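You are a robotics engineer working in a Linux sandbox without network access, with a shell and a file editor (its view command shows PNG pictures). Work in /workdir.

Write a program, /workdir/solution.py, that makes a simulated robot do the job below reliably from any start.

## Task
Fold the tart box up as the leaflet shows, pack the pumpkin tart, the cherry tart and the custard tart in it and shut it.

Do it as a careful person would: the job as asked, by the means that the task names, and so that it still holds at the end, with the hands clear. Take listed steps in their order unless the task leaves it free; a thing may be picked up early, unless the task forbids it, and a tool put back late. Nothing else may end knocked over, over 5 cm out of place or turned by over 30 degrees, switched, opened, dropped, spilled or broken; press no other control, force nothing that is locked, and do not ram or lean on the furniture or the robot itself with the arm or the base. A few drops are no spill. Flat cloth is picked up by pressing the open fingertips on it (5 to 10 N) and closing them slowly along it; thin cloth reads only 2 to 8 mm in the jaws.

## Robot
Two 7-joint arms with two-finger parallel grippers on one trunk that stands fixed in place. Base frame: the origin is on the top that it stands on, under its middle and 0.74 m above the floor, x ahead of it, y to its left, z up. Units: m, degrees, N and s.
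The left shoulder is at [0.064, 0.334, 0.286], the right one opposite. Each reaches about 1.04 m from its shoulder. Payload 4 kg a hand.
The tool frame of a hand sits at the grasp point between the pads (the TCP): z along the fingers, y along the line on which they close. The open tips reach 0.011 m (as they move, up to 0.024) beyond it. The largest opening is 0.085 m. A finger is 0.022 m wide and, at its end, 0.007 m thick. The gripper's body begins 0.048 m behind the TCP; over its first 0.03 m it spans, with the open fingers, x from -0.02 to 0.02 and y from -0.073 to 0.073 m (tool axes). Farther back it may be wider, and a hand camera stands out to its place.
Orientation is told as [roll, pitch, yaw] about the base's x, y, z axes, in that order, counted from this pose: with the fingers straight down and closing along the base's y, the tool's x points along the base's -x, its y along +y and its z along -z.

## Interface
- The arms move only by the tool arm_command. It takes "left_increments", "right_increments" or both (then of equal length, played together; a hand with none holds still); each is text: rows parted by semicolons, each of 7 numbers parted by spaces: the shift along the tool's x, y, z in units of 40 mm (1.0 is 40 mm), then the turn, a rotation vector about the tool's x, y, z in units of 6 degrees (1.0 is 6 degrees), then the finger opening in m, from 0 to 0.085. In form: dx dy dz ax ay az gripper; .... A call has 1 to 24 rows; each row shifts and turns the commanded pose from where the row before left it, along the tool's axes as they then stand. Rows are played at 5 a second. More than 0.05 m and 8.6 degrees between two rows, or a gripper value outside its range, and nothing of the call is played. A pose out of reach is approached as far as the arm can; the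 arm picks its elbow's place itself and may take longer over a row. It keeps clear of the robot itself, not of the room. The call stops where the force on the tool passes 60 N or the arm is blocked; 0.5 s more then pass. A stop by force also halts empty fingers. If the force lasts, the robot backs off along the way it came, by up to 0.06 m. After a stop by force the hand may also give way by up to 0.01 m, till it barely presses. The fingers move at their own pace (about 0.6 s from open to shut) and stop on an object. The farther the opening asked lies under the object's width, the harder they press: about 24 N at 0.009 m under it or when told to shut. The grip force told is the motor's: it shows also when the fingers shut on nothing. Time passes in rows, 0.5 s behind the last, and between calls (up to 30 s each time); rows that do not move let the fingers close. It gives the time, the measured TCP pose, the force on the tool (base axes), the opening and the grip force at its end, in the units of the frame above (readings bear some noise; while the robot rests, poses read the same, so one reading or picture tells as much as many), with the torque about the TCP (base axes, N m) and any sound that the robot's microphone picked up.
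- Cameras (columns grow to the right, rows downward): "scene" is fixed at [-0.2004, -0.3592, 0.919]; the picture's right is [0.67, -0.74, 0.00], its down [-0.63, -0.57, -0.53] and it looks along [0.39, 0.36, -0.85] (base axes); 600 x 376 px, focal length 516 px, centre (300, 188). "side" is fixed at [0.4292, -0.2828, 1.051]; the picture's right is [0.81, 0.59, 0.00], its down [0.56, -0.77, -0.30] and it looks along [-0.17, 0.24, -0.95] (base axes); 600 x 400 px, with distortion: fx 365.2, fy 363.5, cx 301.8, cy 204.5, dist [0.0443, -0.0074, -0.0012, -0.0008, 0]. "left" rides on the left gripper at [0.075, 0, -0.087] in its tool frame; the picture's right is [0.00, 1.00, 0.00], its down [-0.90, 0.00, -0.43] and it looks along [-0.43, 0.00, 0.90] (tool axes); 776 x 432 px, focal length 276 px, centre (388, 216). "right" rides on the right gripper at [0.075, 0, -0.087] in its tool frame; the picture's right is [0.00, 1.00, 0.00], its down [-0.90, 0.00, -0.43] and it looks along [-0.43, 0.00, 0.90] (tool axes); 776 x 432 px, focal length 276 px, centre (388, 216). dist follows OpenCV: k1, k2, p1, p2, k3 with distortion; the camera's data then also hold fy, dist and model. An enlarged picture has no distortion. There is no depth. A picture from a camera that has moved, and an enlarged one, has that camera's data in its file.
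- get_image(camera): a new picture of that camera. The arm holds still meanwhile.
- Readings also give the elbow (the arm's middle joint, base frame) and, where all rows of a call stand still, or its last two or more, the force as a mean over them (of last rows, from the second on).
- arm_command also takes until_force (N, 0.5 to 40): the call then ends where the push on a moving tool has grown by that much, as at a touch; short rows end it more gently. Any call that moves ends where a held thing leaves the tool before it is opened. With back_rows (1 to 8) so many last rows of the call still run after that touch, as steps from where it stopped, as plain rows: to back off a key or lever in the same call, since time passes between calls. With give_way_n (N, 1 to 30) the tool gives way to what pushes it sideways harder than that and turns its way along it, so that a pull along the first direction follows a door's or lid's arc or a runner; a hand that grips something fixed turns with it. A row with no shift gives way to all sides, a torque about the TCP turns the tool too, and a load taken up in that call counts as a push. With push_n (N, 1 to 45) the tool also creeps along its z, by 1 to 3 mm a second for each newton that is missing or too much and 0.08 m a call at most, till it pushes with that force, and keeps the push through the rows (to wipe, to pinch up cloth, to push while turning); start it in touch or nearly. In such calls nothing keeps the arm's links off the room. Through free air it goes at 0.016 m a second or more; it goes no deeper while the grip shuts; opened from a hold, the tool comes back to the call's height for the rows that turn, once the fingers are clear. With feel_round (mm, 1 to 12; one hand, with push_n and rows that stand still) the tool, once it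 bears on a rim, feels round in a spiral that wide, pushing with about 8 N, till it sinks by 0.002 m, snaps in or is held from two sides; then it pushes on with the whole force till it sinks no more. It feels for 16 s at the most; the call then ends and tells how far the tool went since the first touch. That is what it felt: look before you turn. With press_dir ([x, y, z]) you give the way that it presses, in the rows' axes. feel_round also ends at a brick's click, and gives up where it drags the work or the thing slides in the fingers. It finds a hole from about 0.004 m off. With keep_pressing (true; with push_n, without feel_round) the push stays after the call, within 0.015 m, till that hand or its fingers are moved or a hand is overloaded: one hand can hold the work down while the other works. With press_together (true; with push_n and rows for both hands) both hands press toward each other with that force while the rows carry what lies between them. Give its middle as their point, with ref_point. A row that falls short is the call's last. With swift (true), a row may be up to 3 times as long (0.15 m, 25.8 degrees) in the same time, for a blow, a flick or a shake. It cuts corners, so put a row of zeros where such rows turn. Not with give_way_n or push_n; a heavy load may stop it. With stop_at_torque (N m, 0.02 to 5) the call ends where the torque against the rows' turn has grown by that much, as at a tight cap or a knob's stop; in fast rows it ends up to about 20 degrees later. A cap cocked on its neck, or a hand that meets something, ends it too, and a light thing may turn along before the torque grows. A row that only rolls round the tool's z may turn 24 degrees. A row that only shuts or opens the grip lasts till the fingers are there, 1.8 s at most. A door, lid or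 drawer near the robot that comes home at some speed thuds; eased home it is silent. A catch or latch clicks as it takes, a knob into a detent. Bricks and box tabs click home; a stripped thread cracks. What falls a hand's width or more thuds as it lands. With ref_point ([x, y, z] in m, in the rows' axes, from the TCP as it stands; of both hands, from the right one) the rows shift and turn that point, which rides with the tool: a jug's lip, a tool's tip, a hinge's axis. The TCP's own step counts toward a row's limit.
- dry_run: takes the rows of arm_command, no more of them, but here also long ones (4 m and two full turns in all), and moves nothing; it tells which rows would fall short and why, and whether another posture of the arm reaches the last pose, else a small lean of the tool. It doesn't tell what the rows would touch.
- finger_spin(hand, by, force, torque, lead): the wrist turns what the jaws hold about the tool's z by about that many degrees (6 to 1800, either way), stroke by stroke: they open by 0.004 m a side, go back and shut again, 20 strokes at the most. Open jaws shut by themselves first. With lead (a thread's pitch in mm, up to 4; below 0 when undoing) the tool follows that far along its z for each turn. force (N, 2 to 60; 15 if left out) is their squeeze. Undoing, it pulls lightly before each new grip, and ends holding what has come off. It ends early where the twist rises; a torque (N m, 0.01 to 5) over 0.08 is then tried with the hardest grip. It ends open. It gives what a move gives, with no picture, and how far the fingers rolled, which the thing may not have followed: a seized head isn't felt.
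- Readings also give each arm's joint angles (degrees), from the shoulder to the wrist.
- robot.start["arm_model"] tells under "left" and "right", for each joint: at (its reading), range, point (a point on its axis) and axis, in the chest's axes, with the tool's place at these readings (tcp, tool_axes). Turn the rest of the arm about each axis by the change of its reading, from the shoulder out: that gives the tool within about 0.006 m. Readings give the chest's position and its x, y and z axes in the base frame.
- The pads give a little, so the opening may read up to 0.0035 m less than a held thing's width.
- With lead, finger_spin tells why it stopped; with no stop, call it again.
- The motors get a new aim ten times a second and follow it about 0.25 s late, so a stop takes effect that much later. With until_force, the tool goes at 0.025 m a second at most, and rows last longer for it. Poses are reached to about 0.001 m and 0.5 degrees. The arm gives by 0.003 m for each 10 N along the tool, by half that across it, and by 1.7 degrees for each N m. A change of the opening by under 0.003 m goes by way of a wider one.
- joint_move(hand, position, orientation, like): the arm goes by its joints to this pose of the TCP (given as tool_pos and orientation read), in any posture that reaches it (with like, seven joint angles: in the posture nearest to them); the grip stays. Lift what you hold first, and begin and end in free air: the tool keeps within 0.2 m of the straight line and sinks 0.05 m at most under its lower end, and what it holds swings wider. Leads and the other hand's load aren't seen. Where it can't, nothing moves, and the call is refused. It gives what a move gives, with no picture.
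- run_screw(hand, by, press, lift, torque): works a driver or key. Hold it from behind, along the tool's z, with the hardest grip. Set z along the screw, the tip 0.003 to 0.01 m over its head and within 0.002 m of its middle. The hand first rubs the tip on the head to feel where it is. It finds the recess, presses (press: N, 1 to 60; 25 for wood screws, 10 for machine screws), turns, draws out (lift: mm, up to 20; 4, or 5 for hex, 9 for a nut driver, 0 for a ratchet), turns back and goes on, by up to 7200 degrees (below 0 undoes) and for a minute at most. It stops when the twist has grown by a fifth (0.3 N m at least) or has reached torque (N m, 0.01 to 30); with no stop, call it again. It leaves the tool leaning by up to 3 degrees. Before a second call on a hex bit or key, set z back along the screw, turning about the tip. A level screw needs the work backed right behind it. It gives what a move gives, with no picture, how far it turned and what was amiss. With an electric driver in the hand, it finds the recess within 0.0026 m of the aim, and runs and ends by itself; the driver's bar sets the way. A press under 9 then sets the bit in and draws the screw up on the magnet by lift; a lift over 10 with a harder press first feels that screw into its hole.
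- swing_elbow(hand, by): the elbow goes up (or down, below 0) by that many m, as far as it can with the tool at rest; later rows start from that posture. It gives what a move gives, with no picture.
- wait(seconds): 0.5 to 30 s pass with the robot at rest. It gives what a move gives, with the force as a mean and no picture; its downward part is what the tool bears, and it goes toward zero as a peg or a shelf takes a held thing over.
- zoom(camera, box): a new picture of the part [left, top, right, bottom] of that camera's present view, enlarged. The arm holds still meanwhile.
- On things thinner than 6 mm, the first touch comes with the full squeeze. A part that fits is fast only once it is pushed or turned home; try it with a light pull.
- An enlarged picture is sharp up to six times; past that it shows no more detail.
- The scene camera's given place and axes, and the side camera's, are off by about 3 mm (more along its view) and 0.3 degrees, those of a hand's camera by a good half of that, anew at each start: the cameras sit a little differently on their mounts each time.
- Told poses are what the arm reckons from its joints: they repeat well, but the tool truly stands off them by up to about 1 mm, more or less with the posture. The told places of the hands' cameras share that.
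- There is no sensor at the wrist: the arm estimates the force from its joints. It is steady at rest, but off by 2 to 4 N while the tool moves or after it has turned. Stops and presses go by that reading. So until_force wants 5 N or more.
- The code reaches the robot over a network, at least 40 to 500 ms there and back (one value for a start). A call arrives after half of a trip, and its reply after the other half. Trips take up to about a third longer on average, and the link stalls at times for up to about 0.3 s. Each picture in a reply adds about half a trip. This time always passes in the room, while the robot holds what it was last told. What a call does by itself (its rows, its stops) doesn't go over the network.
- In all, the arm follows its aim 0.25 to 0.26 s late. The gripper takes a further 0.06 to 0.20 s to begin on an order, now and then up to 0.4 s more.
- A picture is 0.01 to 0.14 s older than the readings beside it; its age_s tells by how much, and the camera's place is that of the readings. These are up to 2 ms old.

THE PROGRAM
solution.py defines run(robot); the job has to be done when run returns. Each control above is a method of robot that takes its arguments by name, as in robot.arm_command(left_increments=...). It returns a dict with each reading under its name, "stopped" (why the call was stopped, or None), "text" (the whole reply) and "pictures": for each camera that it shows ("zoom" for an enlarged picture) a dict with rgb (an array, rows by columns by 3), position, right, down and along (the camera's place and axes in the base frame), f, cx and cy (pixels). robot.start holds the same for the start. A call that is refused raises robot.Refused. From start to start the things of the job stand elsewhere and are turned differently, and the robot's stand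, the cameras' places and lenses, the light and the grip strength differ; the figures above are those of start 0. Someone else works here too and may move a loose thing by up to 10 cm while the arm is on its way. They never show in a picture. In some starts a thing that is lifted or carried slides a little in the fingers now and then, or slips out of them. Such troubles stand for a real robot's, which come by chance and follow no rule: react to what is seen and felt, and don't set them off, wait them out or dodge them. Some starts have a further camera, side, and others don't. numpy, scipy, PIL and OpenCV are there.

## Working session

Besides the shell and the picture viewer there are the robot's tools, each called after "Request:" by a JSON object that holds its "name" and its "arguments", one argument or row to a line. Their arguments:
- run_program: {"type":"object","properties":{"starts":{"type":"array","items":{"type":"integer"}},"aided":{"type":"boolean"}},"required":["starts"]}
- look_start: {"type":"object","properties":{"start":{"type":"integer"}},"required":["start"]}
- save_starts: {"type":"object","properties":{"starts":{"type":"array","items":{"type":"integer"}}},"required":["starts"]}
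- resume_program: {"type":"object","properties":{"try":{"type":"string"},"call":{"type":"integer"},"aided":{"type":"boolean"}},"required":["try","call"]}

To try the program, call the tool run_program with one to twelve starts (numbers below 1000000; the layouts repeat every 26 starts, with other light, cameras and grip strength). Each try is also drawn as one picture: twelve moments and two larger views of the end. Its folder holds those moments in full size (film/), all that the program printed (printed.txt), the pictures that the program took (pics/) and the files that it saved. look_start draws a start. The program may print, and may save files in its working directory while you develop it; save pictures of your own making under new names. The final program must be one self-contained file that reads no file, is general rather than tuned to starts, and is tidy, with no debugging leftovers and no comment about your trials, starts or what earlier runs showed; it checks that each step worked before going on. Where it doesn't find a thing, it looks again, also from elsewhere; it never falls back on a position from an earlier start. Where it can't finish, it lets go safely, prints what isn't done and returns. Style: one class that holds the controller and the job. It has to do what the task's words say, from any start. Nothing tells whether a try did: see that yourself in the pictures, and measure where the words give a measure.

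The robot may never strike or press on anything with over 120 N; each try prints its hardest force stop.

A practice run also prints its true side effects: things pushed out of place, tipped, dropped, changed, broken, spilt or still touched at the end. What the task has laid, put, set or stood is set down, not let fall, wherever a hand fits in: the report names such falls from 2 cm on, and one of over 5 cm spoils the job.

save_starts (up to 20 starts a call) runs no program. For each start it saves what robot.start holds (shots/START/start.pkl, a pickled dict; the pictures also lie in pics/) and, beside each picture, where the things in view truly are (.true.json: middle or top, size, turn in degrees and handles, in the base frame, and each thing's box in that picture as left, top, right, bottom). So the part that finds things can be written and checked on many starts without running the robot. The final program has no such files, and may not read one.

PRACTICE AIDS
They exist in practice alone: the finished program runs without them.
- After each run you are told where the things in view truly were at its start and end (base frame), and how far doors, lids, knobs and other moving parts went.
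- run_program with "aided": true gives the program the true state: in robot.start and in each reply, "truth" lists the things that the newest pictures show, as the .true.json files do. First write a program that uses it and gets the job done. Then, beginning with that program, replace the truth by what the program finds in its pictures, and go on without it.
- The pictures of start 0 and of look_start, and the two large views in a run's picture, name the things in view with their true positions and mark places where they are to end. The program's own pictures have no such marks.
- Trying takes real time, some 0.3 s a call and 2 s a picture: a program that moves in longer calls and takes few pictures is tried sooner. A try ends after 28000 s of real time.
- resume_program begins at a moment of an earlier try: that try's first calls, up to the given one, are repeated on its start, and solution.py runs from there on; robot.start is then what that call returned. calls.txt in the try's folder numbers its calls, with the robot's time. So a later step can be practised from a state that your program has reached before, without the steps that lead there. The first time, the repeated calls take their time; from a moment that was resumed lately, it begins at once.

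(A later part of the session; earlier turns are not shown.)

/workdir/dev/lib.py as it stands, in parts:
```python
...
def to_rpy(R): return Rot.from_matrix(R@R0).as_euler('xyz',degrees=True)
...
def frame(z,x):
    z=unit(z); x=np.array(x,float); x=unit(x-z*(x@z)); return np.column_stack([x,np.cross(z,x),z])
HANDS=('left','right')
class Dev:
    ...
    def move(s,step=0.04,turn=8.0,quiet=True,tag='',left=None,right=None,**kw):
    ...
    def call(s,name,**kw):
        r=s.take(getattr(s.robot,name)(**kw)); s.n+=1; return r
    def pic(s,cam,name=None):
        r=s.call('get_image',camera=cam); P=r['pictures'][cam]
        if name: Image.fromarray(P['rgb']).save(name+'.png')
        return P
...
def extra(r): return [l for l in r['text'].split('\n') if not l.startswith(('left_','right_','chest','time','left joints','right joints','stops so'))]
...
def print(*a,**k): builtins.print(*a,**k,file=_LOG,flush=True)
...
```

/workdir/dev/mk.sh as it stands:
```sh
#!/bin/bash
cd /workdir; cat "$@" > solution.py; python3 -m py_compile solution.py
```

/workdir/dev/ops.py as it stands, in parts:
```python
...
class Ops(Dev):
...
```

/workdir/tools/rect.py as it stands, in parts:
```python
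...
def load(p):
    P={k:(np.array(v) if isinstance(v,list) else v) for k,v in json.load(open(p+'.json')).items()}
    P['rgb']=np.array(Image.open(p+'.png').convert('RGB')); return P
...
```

View /workdir/pics/layouts.png

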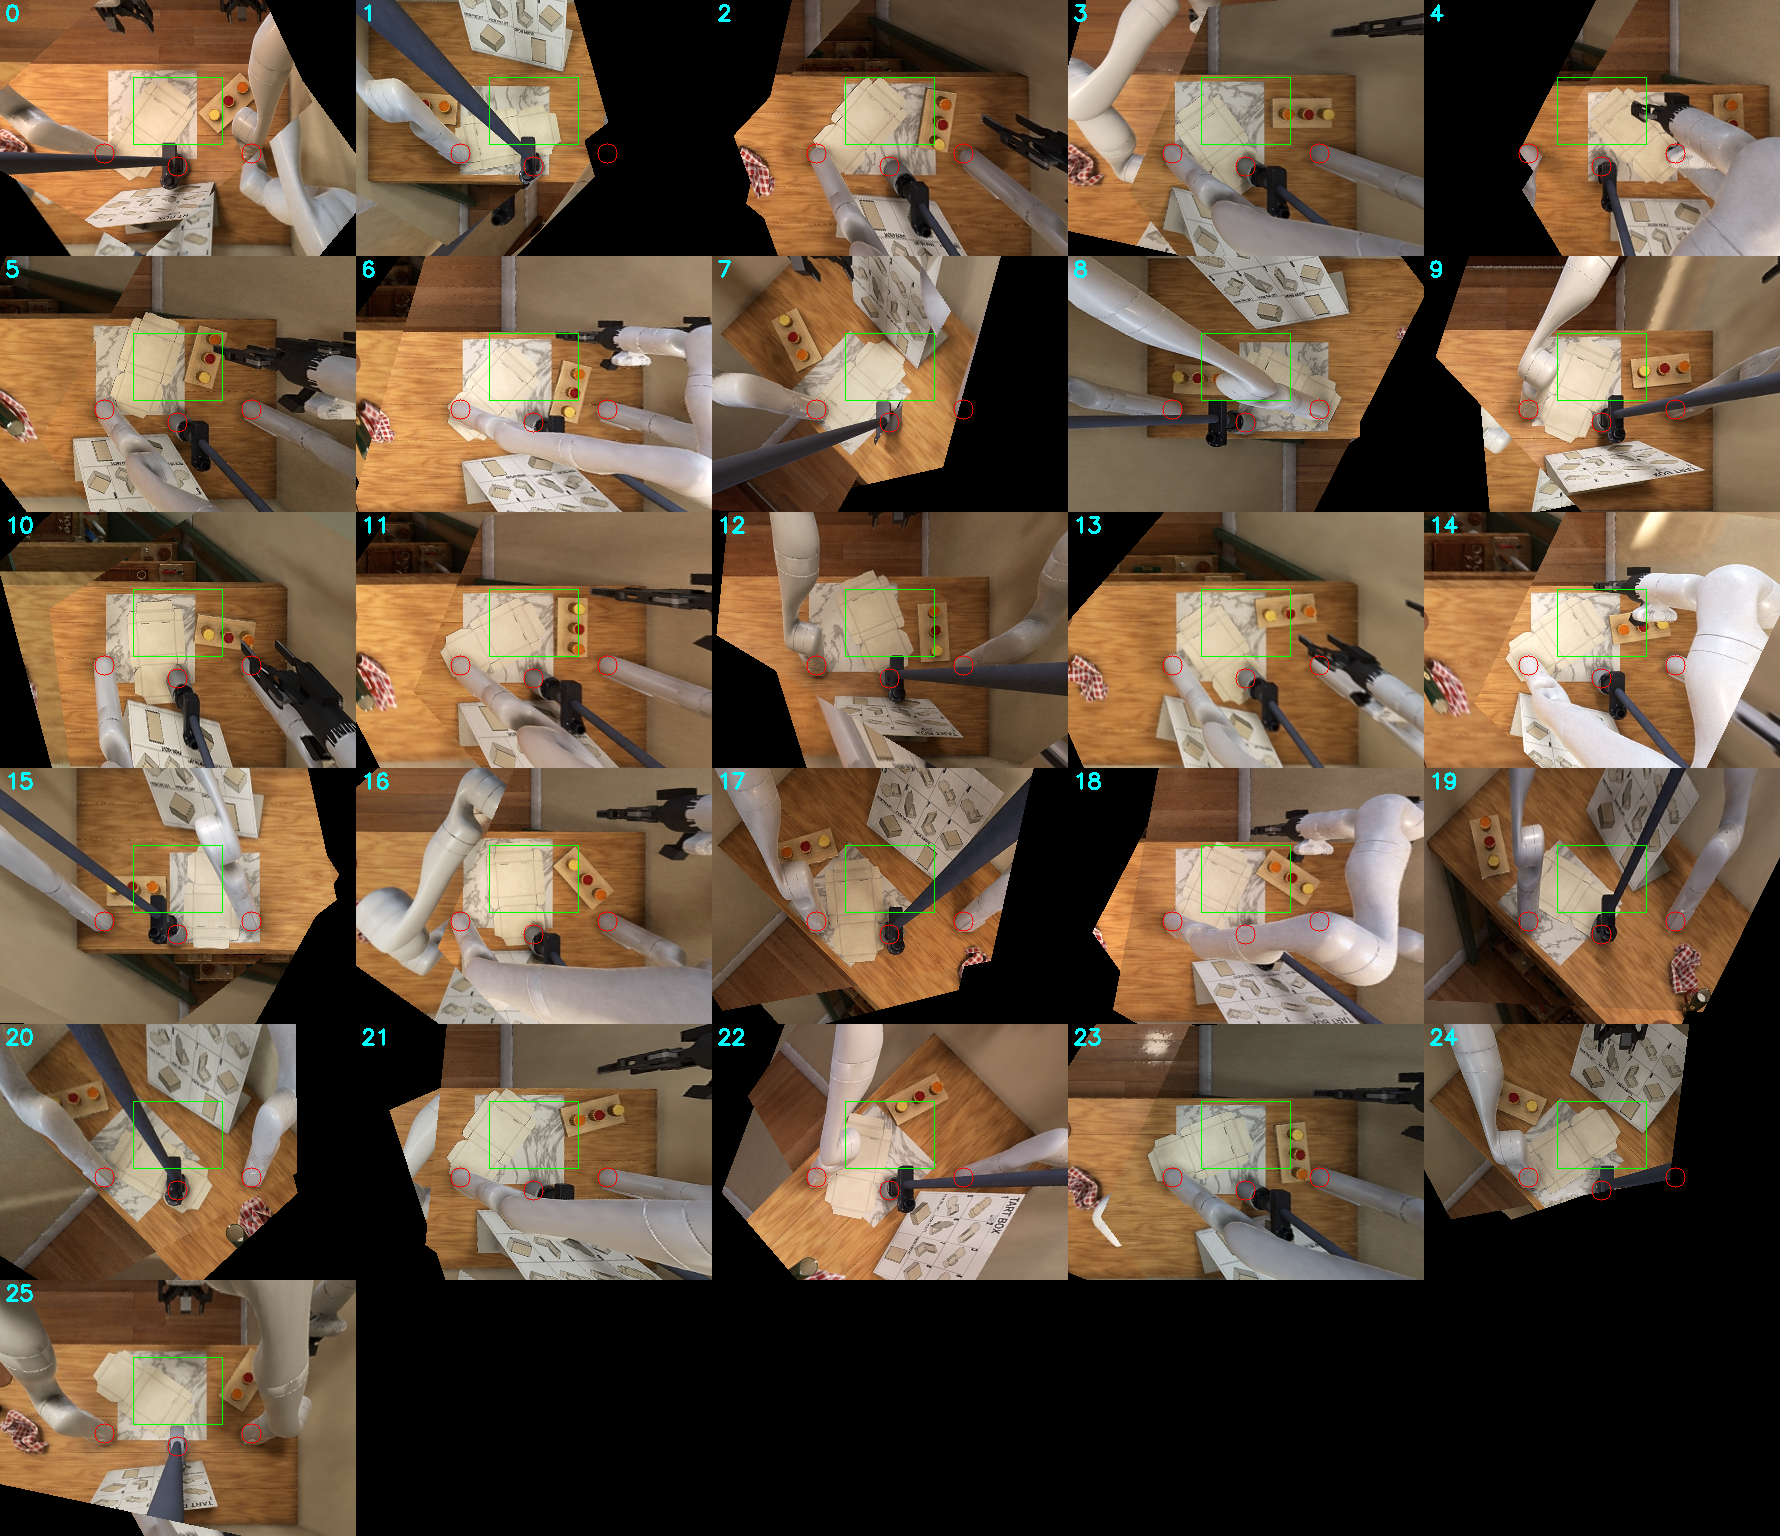

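```bash
cd /workdir; python3 - <<'E'
import pickle,json,glob,numpy as np
np.set_printoptions(precision=2,suppress=True,linewidth=220)
for s in range(26):
    d=pickle.load(open(f'shots/{s}/start.pkl','rb'))
    T={}
    for f in glob.glob(f'shots/{s}/pics/*.true.json'):
        j=json.load(open(f))
        for t in (j if isinstance(j,list) else j.get('things',[])): T[t['name']]=t
    b=T['tart box']
    if s==0:
        print(d.keys()); print(list(T))
        for n in T:
            if not n.startswith('tart box '): print(T[n])
    o=[f"{n[:7]}({t['centre'][0]:.2f},{t['centre'][1]:.2f},{t.get('yaw',0):.0f})" for n,t in T.items() if not n.startswith('tart box ') and ' tart' not in n and 'centre' in t]
    print(s,*o,'| L',np.array(d['left_tool_pos']),np.array(d['left_elbow'])[:2],'R',np.array(d['right_tool_pos']),np.array(d['right_elbow'])[:2])
E
```

```text
dict_keys(['stopped', 'text', 'time', 'left_tool_pos', 'left_orientation', 'left_force', 'left_torque', 'left_grip_width', 'left_finger_force', 'left_joint angles', 'left_elbow', 'right_tool_pos', 'right_orientation', 'right_force', 'right_torque', 'right_grip_width', 'right_finger_force', 'right_joint angles', 'right_elbow', 'chest position', 'chest axes', 'pictures', 'arm_model'])
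['tart box', 'pumpkin tart', 'tart box inside', 'cherry tart', 'custard tart', 'tart box inner wall', 'tart box wall top', 'tart box front wall', 'tart board', 'tart box right front ear', 'tart box left front ear', 'tart box right side', 'tart box left side', 'tart box back wall', 'tart box right back ear', 'tart box left back ear']
{'name': 'tart box', 'centre': [0.212, 0.1, 0.002], 'size': [0.168, 0.153, 0.003], 'yaw': 54.0, 'tilt': 0, 'foot_top_z': [0.0, 0.003], 'box': [350, 0, 550, 104]}
{'name': 'pumpkin tart', 'centre': [0.342, -0.288, 0.019], 'size': [0.053, 0.053, 0.018], 'yaw': 44.0, 'tilt': 0, 'foot_top_z': [0.01, 0.028], 'box': [89, 97, 148, 146]}
{'name': 'cherry tart', 'centre': [0.283, -0.226, 0.019], 'size': [0.053, 0.053, 0.018], 'yaw': 44.0, 'tilt': 0, 'foot_top_z': [0.01, 0.028], 'box': [121, 33, 183, 91]}
{'name': 'custard tart', 'centre': [0.223, -0.164, 0.019], 'size': [0.053, 0.053, 0.018], 'yaw': 44.0, 'tilt': 0, 'foot_top_z': [0.01, 0.028], 'box': [166, 0, 224, 27]}
{'name': 'tart board', 'centre': [0.283, -0.226, 0.005], 'size': [0.13, 0.26, 0.01], 'yaw': 44.0, 'tilt': 0, 'foot_top_z': [0.0, 0.01], 'box': [58, 0, 281, 181]}
0 tart bo(0.21,0.10,54) tart bo(0.28,-0.23,44) | L [0.38 0.03 0.28] [0.17 0.24] R [ 0.45 -0.31  0.23] [ 0.19 -0.43]
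1 tart bo(0.12,0.18,-169) tart bo(0.26,0.47,-4) | L [0.5  0.56 0.24] [0.28 0.36] R [0.37 0.07 0.31] [ 0.18 -0.18]
2 tart bo(0.24,0.12,48) | L [0.54 0.03 0.33] [0.3  0.23] R [ 0.55 -0.38  0.26] [ 0.28 -0.24]
3 tart bo(0.15,0.16,126) tart bo(0.25,-0.24,-180) | L [0.54 0.07 0.29] [0.3  0.27] R [ 0.47 -0.28  0.27] [ 0.19 -0.39]
4 tart bo(0.18,-0.11,132) tart bo(0.20,-0.56,92) | L [ 0.37 -0.06  0.33] [0.17 0.19] R [ 0.17 -0.66  0.34] [ 0.08 -0.37]
5 tart bo(0.32,0.12,72) tart bo(0.30,-0.12,75) | L [0.44 0.14 0.33] [0.19 0.34] R [ 0.43 -0.16  0.25] [ 0.21 -0.35]
6 tart bo(0.18,0.15,48) tart bo(0.15,-0.15,76) | L [0.42 0.18 0.32] [0.16 0.33] R [ 0.44 -0.15  0.28] [ 0.2  -0.34]
7 tart bo(0.11,0.18,-132) tart bo(0.38,0.42,-63) | L [0.48 0.51 0.27] [0.24 0.33] R [0.37 0.06 0.3 ] [ 0.18 -0.18]
8 tart bo(0.19,-0.14,154) tart bo(0.19,0.18,-3) | L [0.4  0.37 0.31] [0.27 0.09] R [ 0.45 -0.08  0.33] [ 0.21 -0.28]
9 tart bo(0.20,0.09,67) tart bo(0.23,-0.25,6) | L [ 0.54 -0.05  0.32] [0.31 0.16] R [ 0.3  -0.35  0.32] [ 0.07 -0.14]
10 tart bo(0.19,0.10,94) tart bo(0.22,-0.21,-8) | L [ 0.54 -0.03  0.32] [0.31 0.18] R [ 0.43 -0.41  0.28] [ 0.21 -0.2 ]
11 tart bo(0.20,0.14,27) tart bo(0.23,-0.15,-91) | L [0.44 0.13 0.25] [0.22 0.33] R [ 0.39 -0.24  0.34] [ 0.13 -0.42]
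12 tart bo(0.31,0.09,112) | L [0.46 0.07 0.25] [0.25 0.28] R [ 0.53 -0.34  0.28] [ 0.24 -0.21]
13 tart bo(0.16,0.16,125) tart bo(0.31,-0.16,6) | L [0.45 0.08 0.33] [0.21 0.28] R [ 0.53 -0.34  0.28] [ 0.26 -0.18]
14 tart bo(0.20,0.16,35) tart bo(0.24,-0.16,-171) | L [0.43 0.16 0.3 ] [0.19 0.34] R [ 0.4  -0.22  0.34] [ 0.16 -0.42]
15 tart bo(0.10,-0.16,-91) tart bo(0.18,0.17,0) | L [0.46 0.35 0.26] [0.19 0.22] R [ 0.45 -0.07  0.29] [ 0.22 -0.27]
16 tart bo(0.26,0.09,95) tart bo(0.26,-0.21,-48) | L [ 0.54 -0.    0.32] [0.3 0.2] R [ 0.48 -0.41  0.33] [ 0.22 -0.23]
17 tart bo(0.17,0.17,95) tart bo(0.38,0.38,-164) | L [0.41 0.56 0.34] [0.17 0.36] R [0.38 0.03 0.31] [ 0.17 -0.21]
18 tart bo(0.23,0.14,65) tart bo(0.26,-0.18,147) | L [0.43 0.15 0.29] [0.2  0.35] R [ 0.49 -0.24  0.23] [ 0.25 -0.42]
19 tart bo(0.21,0.20,148) tart bo(0.38,0.50,102) | L [0.45 0.57 0.31] [0.21 0.37] R [0.37 0.06 0.28] [ 0.18 -0.18]
20 tart bo(0.11,0.13,149) tart bo(0.38,0.45,15) | L [0.43 0.45 0.31] [0.18 0.27] R [0.38 0.   0.29] [ 0.17 -0.22]
21 tart bo(0.28,0.16,54) tart bo(0.34,-0.24,-165) | L [0.45 0.09 0.28] [0.23 0.29] R [ 0.46 -0.29  0.33] [ 0.2  -0.47]
22 tart bo(0.17,0.14,79) tart bo(0.41,-0.11,28) | L [0.49 0.23 0.24] [0.24 0.4 ] R [ 0.5  -0.21  0.25] [ 0.26 -0.39]
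23 tart bo(0.20,0.15,20) tart bo(0.17,-0.19,-83) | L [0.46 0.05 0.24] [0.24 0.26] R [ 0.47 -0.39  0.32] [ 0.21 -0.22]
24 tart bo(0.15,0.20,-146) tart bo(0.40,0.39,156) | L [0.52 0.56 0.26] [0.3  0.36] R [0.38 0.01 0.27] [ 0.17 -0.22]
25 tart bo(0.21,0.10,-34) tart bo(0.30,-0.31,-124) | L [ 0.38 -0.02  0.28] [0.18 0.21] R [ 0.29 -0.35  0.24] [ 0.15 -0.09]
```

```bash
cd /workdir; python3 - <<'E'
import pickle,json,glob,numpy as np
np.set_printoptions(precision=0,suppress=True,linewidth=220)
for s in range(0,26):
    d=pickle.load(open(f'shots/{s}/start.pkl','rb'))
    print(s,np.array(d['left_orientation']),np.array(d['left_joint angles']),np.array(d['right_orientation']),np.array(d['right_joint angles']),np.array(d['pictures']['scene']['position'])*100,round(d['pictures']['left']['f']),d['pictures']['left']['rgb'].shape[:2],'side' in d['pictures'],'dist' in d['pictures']['left'],'dist' in d['pictures']['scene'])
E
ls runs | tail -3; ls runs/$(ls runs | tail -1) runs/$(ls runs | tail -1)/pics | head -40; cat tools/last.sh
```

```text
0 [-0. -0.  0.] [ 42.  19.  -2.  89.   1.  72. 136.] [0. 0. 0.] [-34.  22. -51. 102.  19.  65. 158.] [-20. -36.  92.] 276 (432, 776) True False False
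1 [0. 0. 0.] [  -7.   31.   34.   82.  -18.   73. -138.] [0. 0. 0.] [ 52.  27.   0.  70.  -0.  83. 128.] [-34. -17.  77.] 276 (432, 776) True False False
2 [0. 0. 0.] [ 25.  38. -17.  49.  11.  94. 142.] [0. 0. 0.] [  24.   34.   52.   81.  -26.   78. -152.] [102.  80.  81.] 276 (432, 776) True False False
3 [0. 0. 0.] [ 15.  36. -27.  62.  16.  85. 141.] [ 0.  0. -0.] [-23.  21. -42.  93.  15.  71. 158.] [47. 73. 62.] 276 (432, 776) True False False
4 [-0.  0.  0.] [ 54.  26.   6.  69.  -2.  86. 131.] [0. 0. 0.] [ -56.    5.   18.   96.   -2.   80. -106.] [52. 19. 83.] 276 (432, 776) True False False
5 [ 0. -0. -0.] [ -2.  19. -40.  83.  12.  82. 142.] [0. 0. 0.] [ -3.  21. -37.  97.  14.  66. 142.] [59. 72. 81.] 276 (432, 776) True False False
6 [0. 0. 0.] [  2.  14. -26.  89.   6.  78. 151.] [-0.  0.  0.] [ -0.  20. -36.  91.  12.  73. 142.] [ 50. 124. 129.] 276 (432, 776) True False False
7 [0. 0. 0.] [   2.   25.   38.   86.  -16.   74. -142.] [0. 0. 0.] [ 52.  27.   2.  73.  -1.  80. 129.] [ -8. -24.  75.] 276 (432, 776) True False False
8 [-0.  0. -0.] [-133.  -48.  -65.   99.  -44.  102. -114.] [ 0. -0.  0.] [ 22.  23. -16.  76.   6.  82. 142.] [ -18. -102.   89.] 276 (432, 776) True False False
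9 [ 0. -0.  0.] [ 35.  46.  -9.  34.   7. 100. 139.] [0. 0. 0.] [ -96.  -26.  -58.  111.  -22.   84. -137.] [-27.  41.  83.] 276 (432, 776) True False False
10 [ 0.  0. -0.] [ 32.  45. -16.  37.  12.  99. 138.] [0. 0. 0.] [  44.   28.   84.   99.  -28.   79. -135.] [110.  46.  78.] 276 (432, 776) True False False
11 [ 0.  0. -0.] [  4.  23. -34.  92.  14.  68. 140.] [ 0.  0. -0.] [-45.  16. -76.  94.  16.  82. 147.] [52. 83. 61.] 276 (432, 776) True False False
12 [0. 0. 0.] [ 17.  28. -25.  84.  12.  70. 136.] [0. 0. 0.] [  34.   30.   58.   84.  -26.   80. -156.] [-19.  21.  88.] 276 (432, 776) True False False
13 [-0. -0.  0.] [ 21.  22. -17.  75.   6.  83. 142.] [ 0. -0.  0.] [  40.   36.   73.   85.  -34.   84. -147.] [113. 102. 112.] 276 (432, 776) True False False
14 [0. 0. 0.] [ -3.  18. -37.  90.  11.  76. 144.] [0. 0. 0.] [-36.  20. -73.  92.  19.  82. 142.] [47. 57. 93.] 276 (432, 776) True False False
15 [ 0. -0.  0.] [  42.   23.   64.   98.  -22.   72. -153.] [0. 0. 0.] [ 22.  25. -18.  80.   8.  76. 140.] [-66. -63.  86.] 276 (432, 776) True False False
16 [0. 0. 0.] [ 29.  41. -13.  45.   9.  94. 141.] [0. 0. 0.] [  35.   25.   70.   86.  -24.   85. -145.] [54. 56. 80.] 276 (432, 776) True False False
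17 [-0.  0.  0.] [ -12.   16.   29.   84.   -8.   82. -139.] [ 0.  0. -0.] [ 49.  24.   1.  75.  -0.  81. 132.] [-32.  13.  86.] 276 (432, 776) True False False
18 [ 0.  0. -0.] [ -6.  20. -43.  90.  14.  75. 141.] [ 0. -0. -0.] [-23.  30. -53.  93.  26.  69. 145.] [ 36.  84. 112.] 276 (432, 776) True False False
19 [0. 0. 0.] [ -11.   22.   31.   81.  -11.   80. -138.] [ 0.  0. -0.] [ 51.  27.   0.  76.  -0.  77. 129.] [-104.   36.  125.] 276 (432, 776) True False False
20 [-0. -0. -0.] [  28.   18.   63.   94.  -16.   78. -143.] [0. 0. 0.] [ 46.  22.  -1.  83.   0.  76. 134.] [-41. -14.  79.] 276 (432, 776) True False False
21 [0. 0. 0.] [ 14.  25. -27.  84.  11.  74. 138.] [0. 0. 0.] [-41.  28. -73.  87.  27.  85. 147.] [31. 81. 70.] 276 (432, 776) True False False
22 [ 0. -0.  0.] [-18.  28. -46.  91.  22.  69. 148.] [0. 0. 0.] [-15.  31. -48.  88.  24.  72. 144.] [-23.  55.  89.] 276 (432, 776) True False False
23 [ 0. -0.  0.] [ 23.  28. -19.  84.   9.  70. 137.] [ 0. -0.  0.] [  41.   25.   74.   89.  -24.   84. -146.] [49. 84. 65.] 276 (432, 776) True False False
24 [0. 0. 0.] [  -5.   34.   40.   75.  -21.   78. -136.] [0. 0. 0.] [ 46.  22.  -0.  84.   0.  73. 133.] [-23.  16.  89.] 276 (432, 776) True False False
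25 [0. 0. 0.] [ 46.  24.  -4.  81.   2.  74. 130.] [ 0.  0. -0.] [-111.  -37.  -63.  124.  -34.   77. -118.] [-10.  -1.  80.] 276 (432, 776) True False False
042_start16
043_start16
044_start16
runs/044_start16:
b.png
c.png
calls.txt
film
film.png
log.txt
pics
printed.txt
solution.py

runs/044_start16/pics:
275_scene.json
275_scene.png
278_scene.json
278_scene.png
279_zoom.json
279_zoom.png
282_scene.json
282_scene.png
293_scene.json
293_scene.png
295_scene.json
295_scene.png
297_scene.json
297_scene.png
298_zoom.json
298_zoom.png
#!/bin/bash
cd /workdir; R=$(ls -d runs/* | sort -t/ -k2 -n | tail -1); ln -sfn $R last; echo $R; cat $R/log.txt | cut -c1-${1:-330}
```

```bash
mkdir -p /workdir/src /workdir/data; cd /workdir; cat > dev/s1.py <<'E'
def run(robot):
    t0=time.time(); d=Ops(robot); views=[]
    def V(h,x,y,az,ln=.25):
        s=1 if h=='left' else -1; a=np.radians(az*s); hv=np.array([np.cos(a),np.sin(a),0])
        return np.array([x,y*s,.345]),frame(-Z+ln*hv,hv)
    order=sorted(HANDS,key=lambda h:d.r[h+'_tool_pos'][1]*(1 if h=='left' else -1))
    for h in order+order:
        if h in views: continue
        p,R=V(h,.36,.22,90); s=1 if h=='left' else -1
        try:
            r=d.call('joint_move',hand=h,position=[float(v) for v in p],orientation=[float(v) for v in to_rpy(R)],like=[32,0,0,90,0,80,-120]); views.append(h); d.cmd[h]=(p,R)
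            print(h,r['time'],np.round(r[h+'_joint angles']),r[h+'_elbow'],extra(r))
        except robot.Refused as e: print('refused',h,e)
    views=[]
    def grab():
        for c in HANDS:
            P=d.pic(c); views.append(dict(P,cam=c,r={k:v for k,v in d.r.items() if k.startswith(('left_','right_','time'))}))
        print(d.r['time'],*[(np.round(d.r[h+'_joint angles']),d.r[h+'_elbow']) for h in HANDS])
    grab()
    d.move(turn=8.4,**{h:[V(h,.38,.19,45),V(h,.38,.16,0)] for h in HANDS}); grab()
    d.move(turn=8.4,**{h:[V(h,.38,.16,-45),V(h,.34,.16,-90)] for h in HANDS}); grab()
    P=d.pic('scene'); views.append(dict(P,cam='scene',r={k:v for k,v in d.r.items() if k.startswith(('left_','right_','time'))}))
    pickle.dump(dict(views=views,T=d.T),open('survey.pkl','wb')); print('real',t0%10000,time.time()%10000,'sim',d.r['time'])
E
dev/mk.sh dev/lib.py dev/ops.py dev/s1.py
```

```text
(no output)
```

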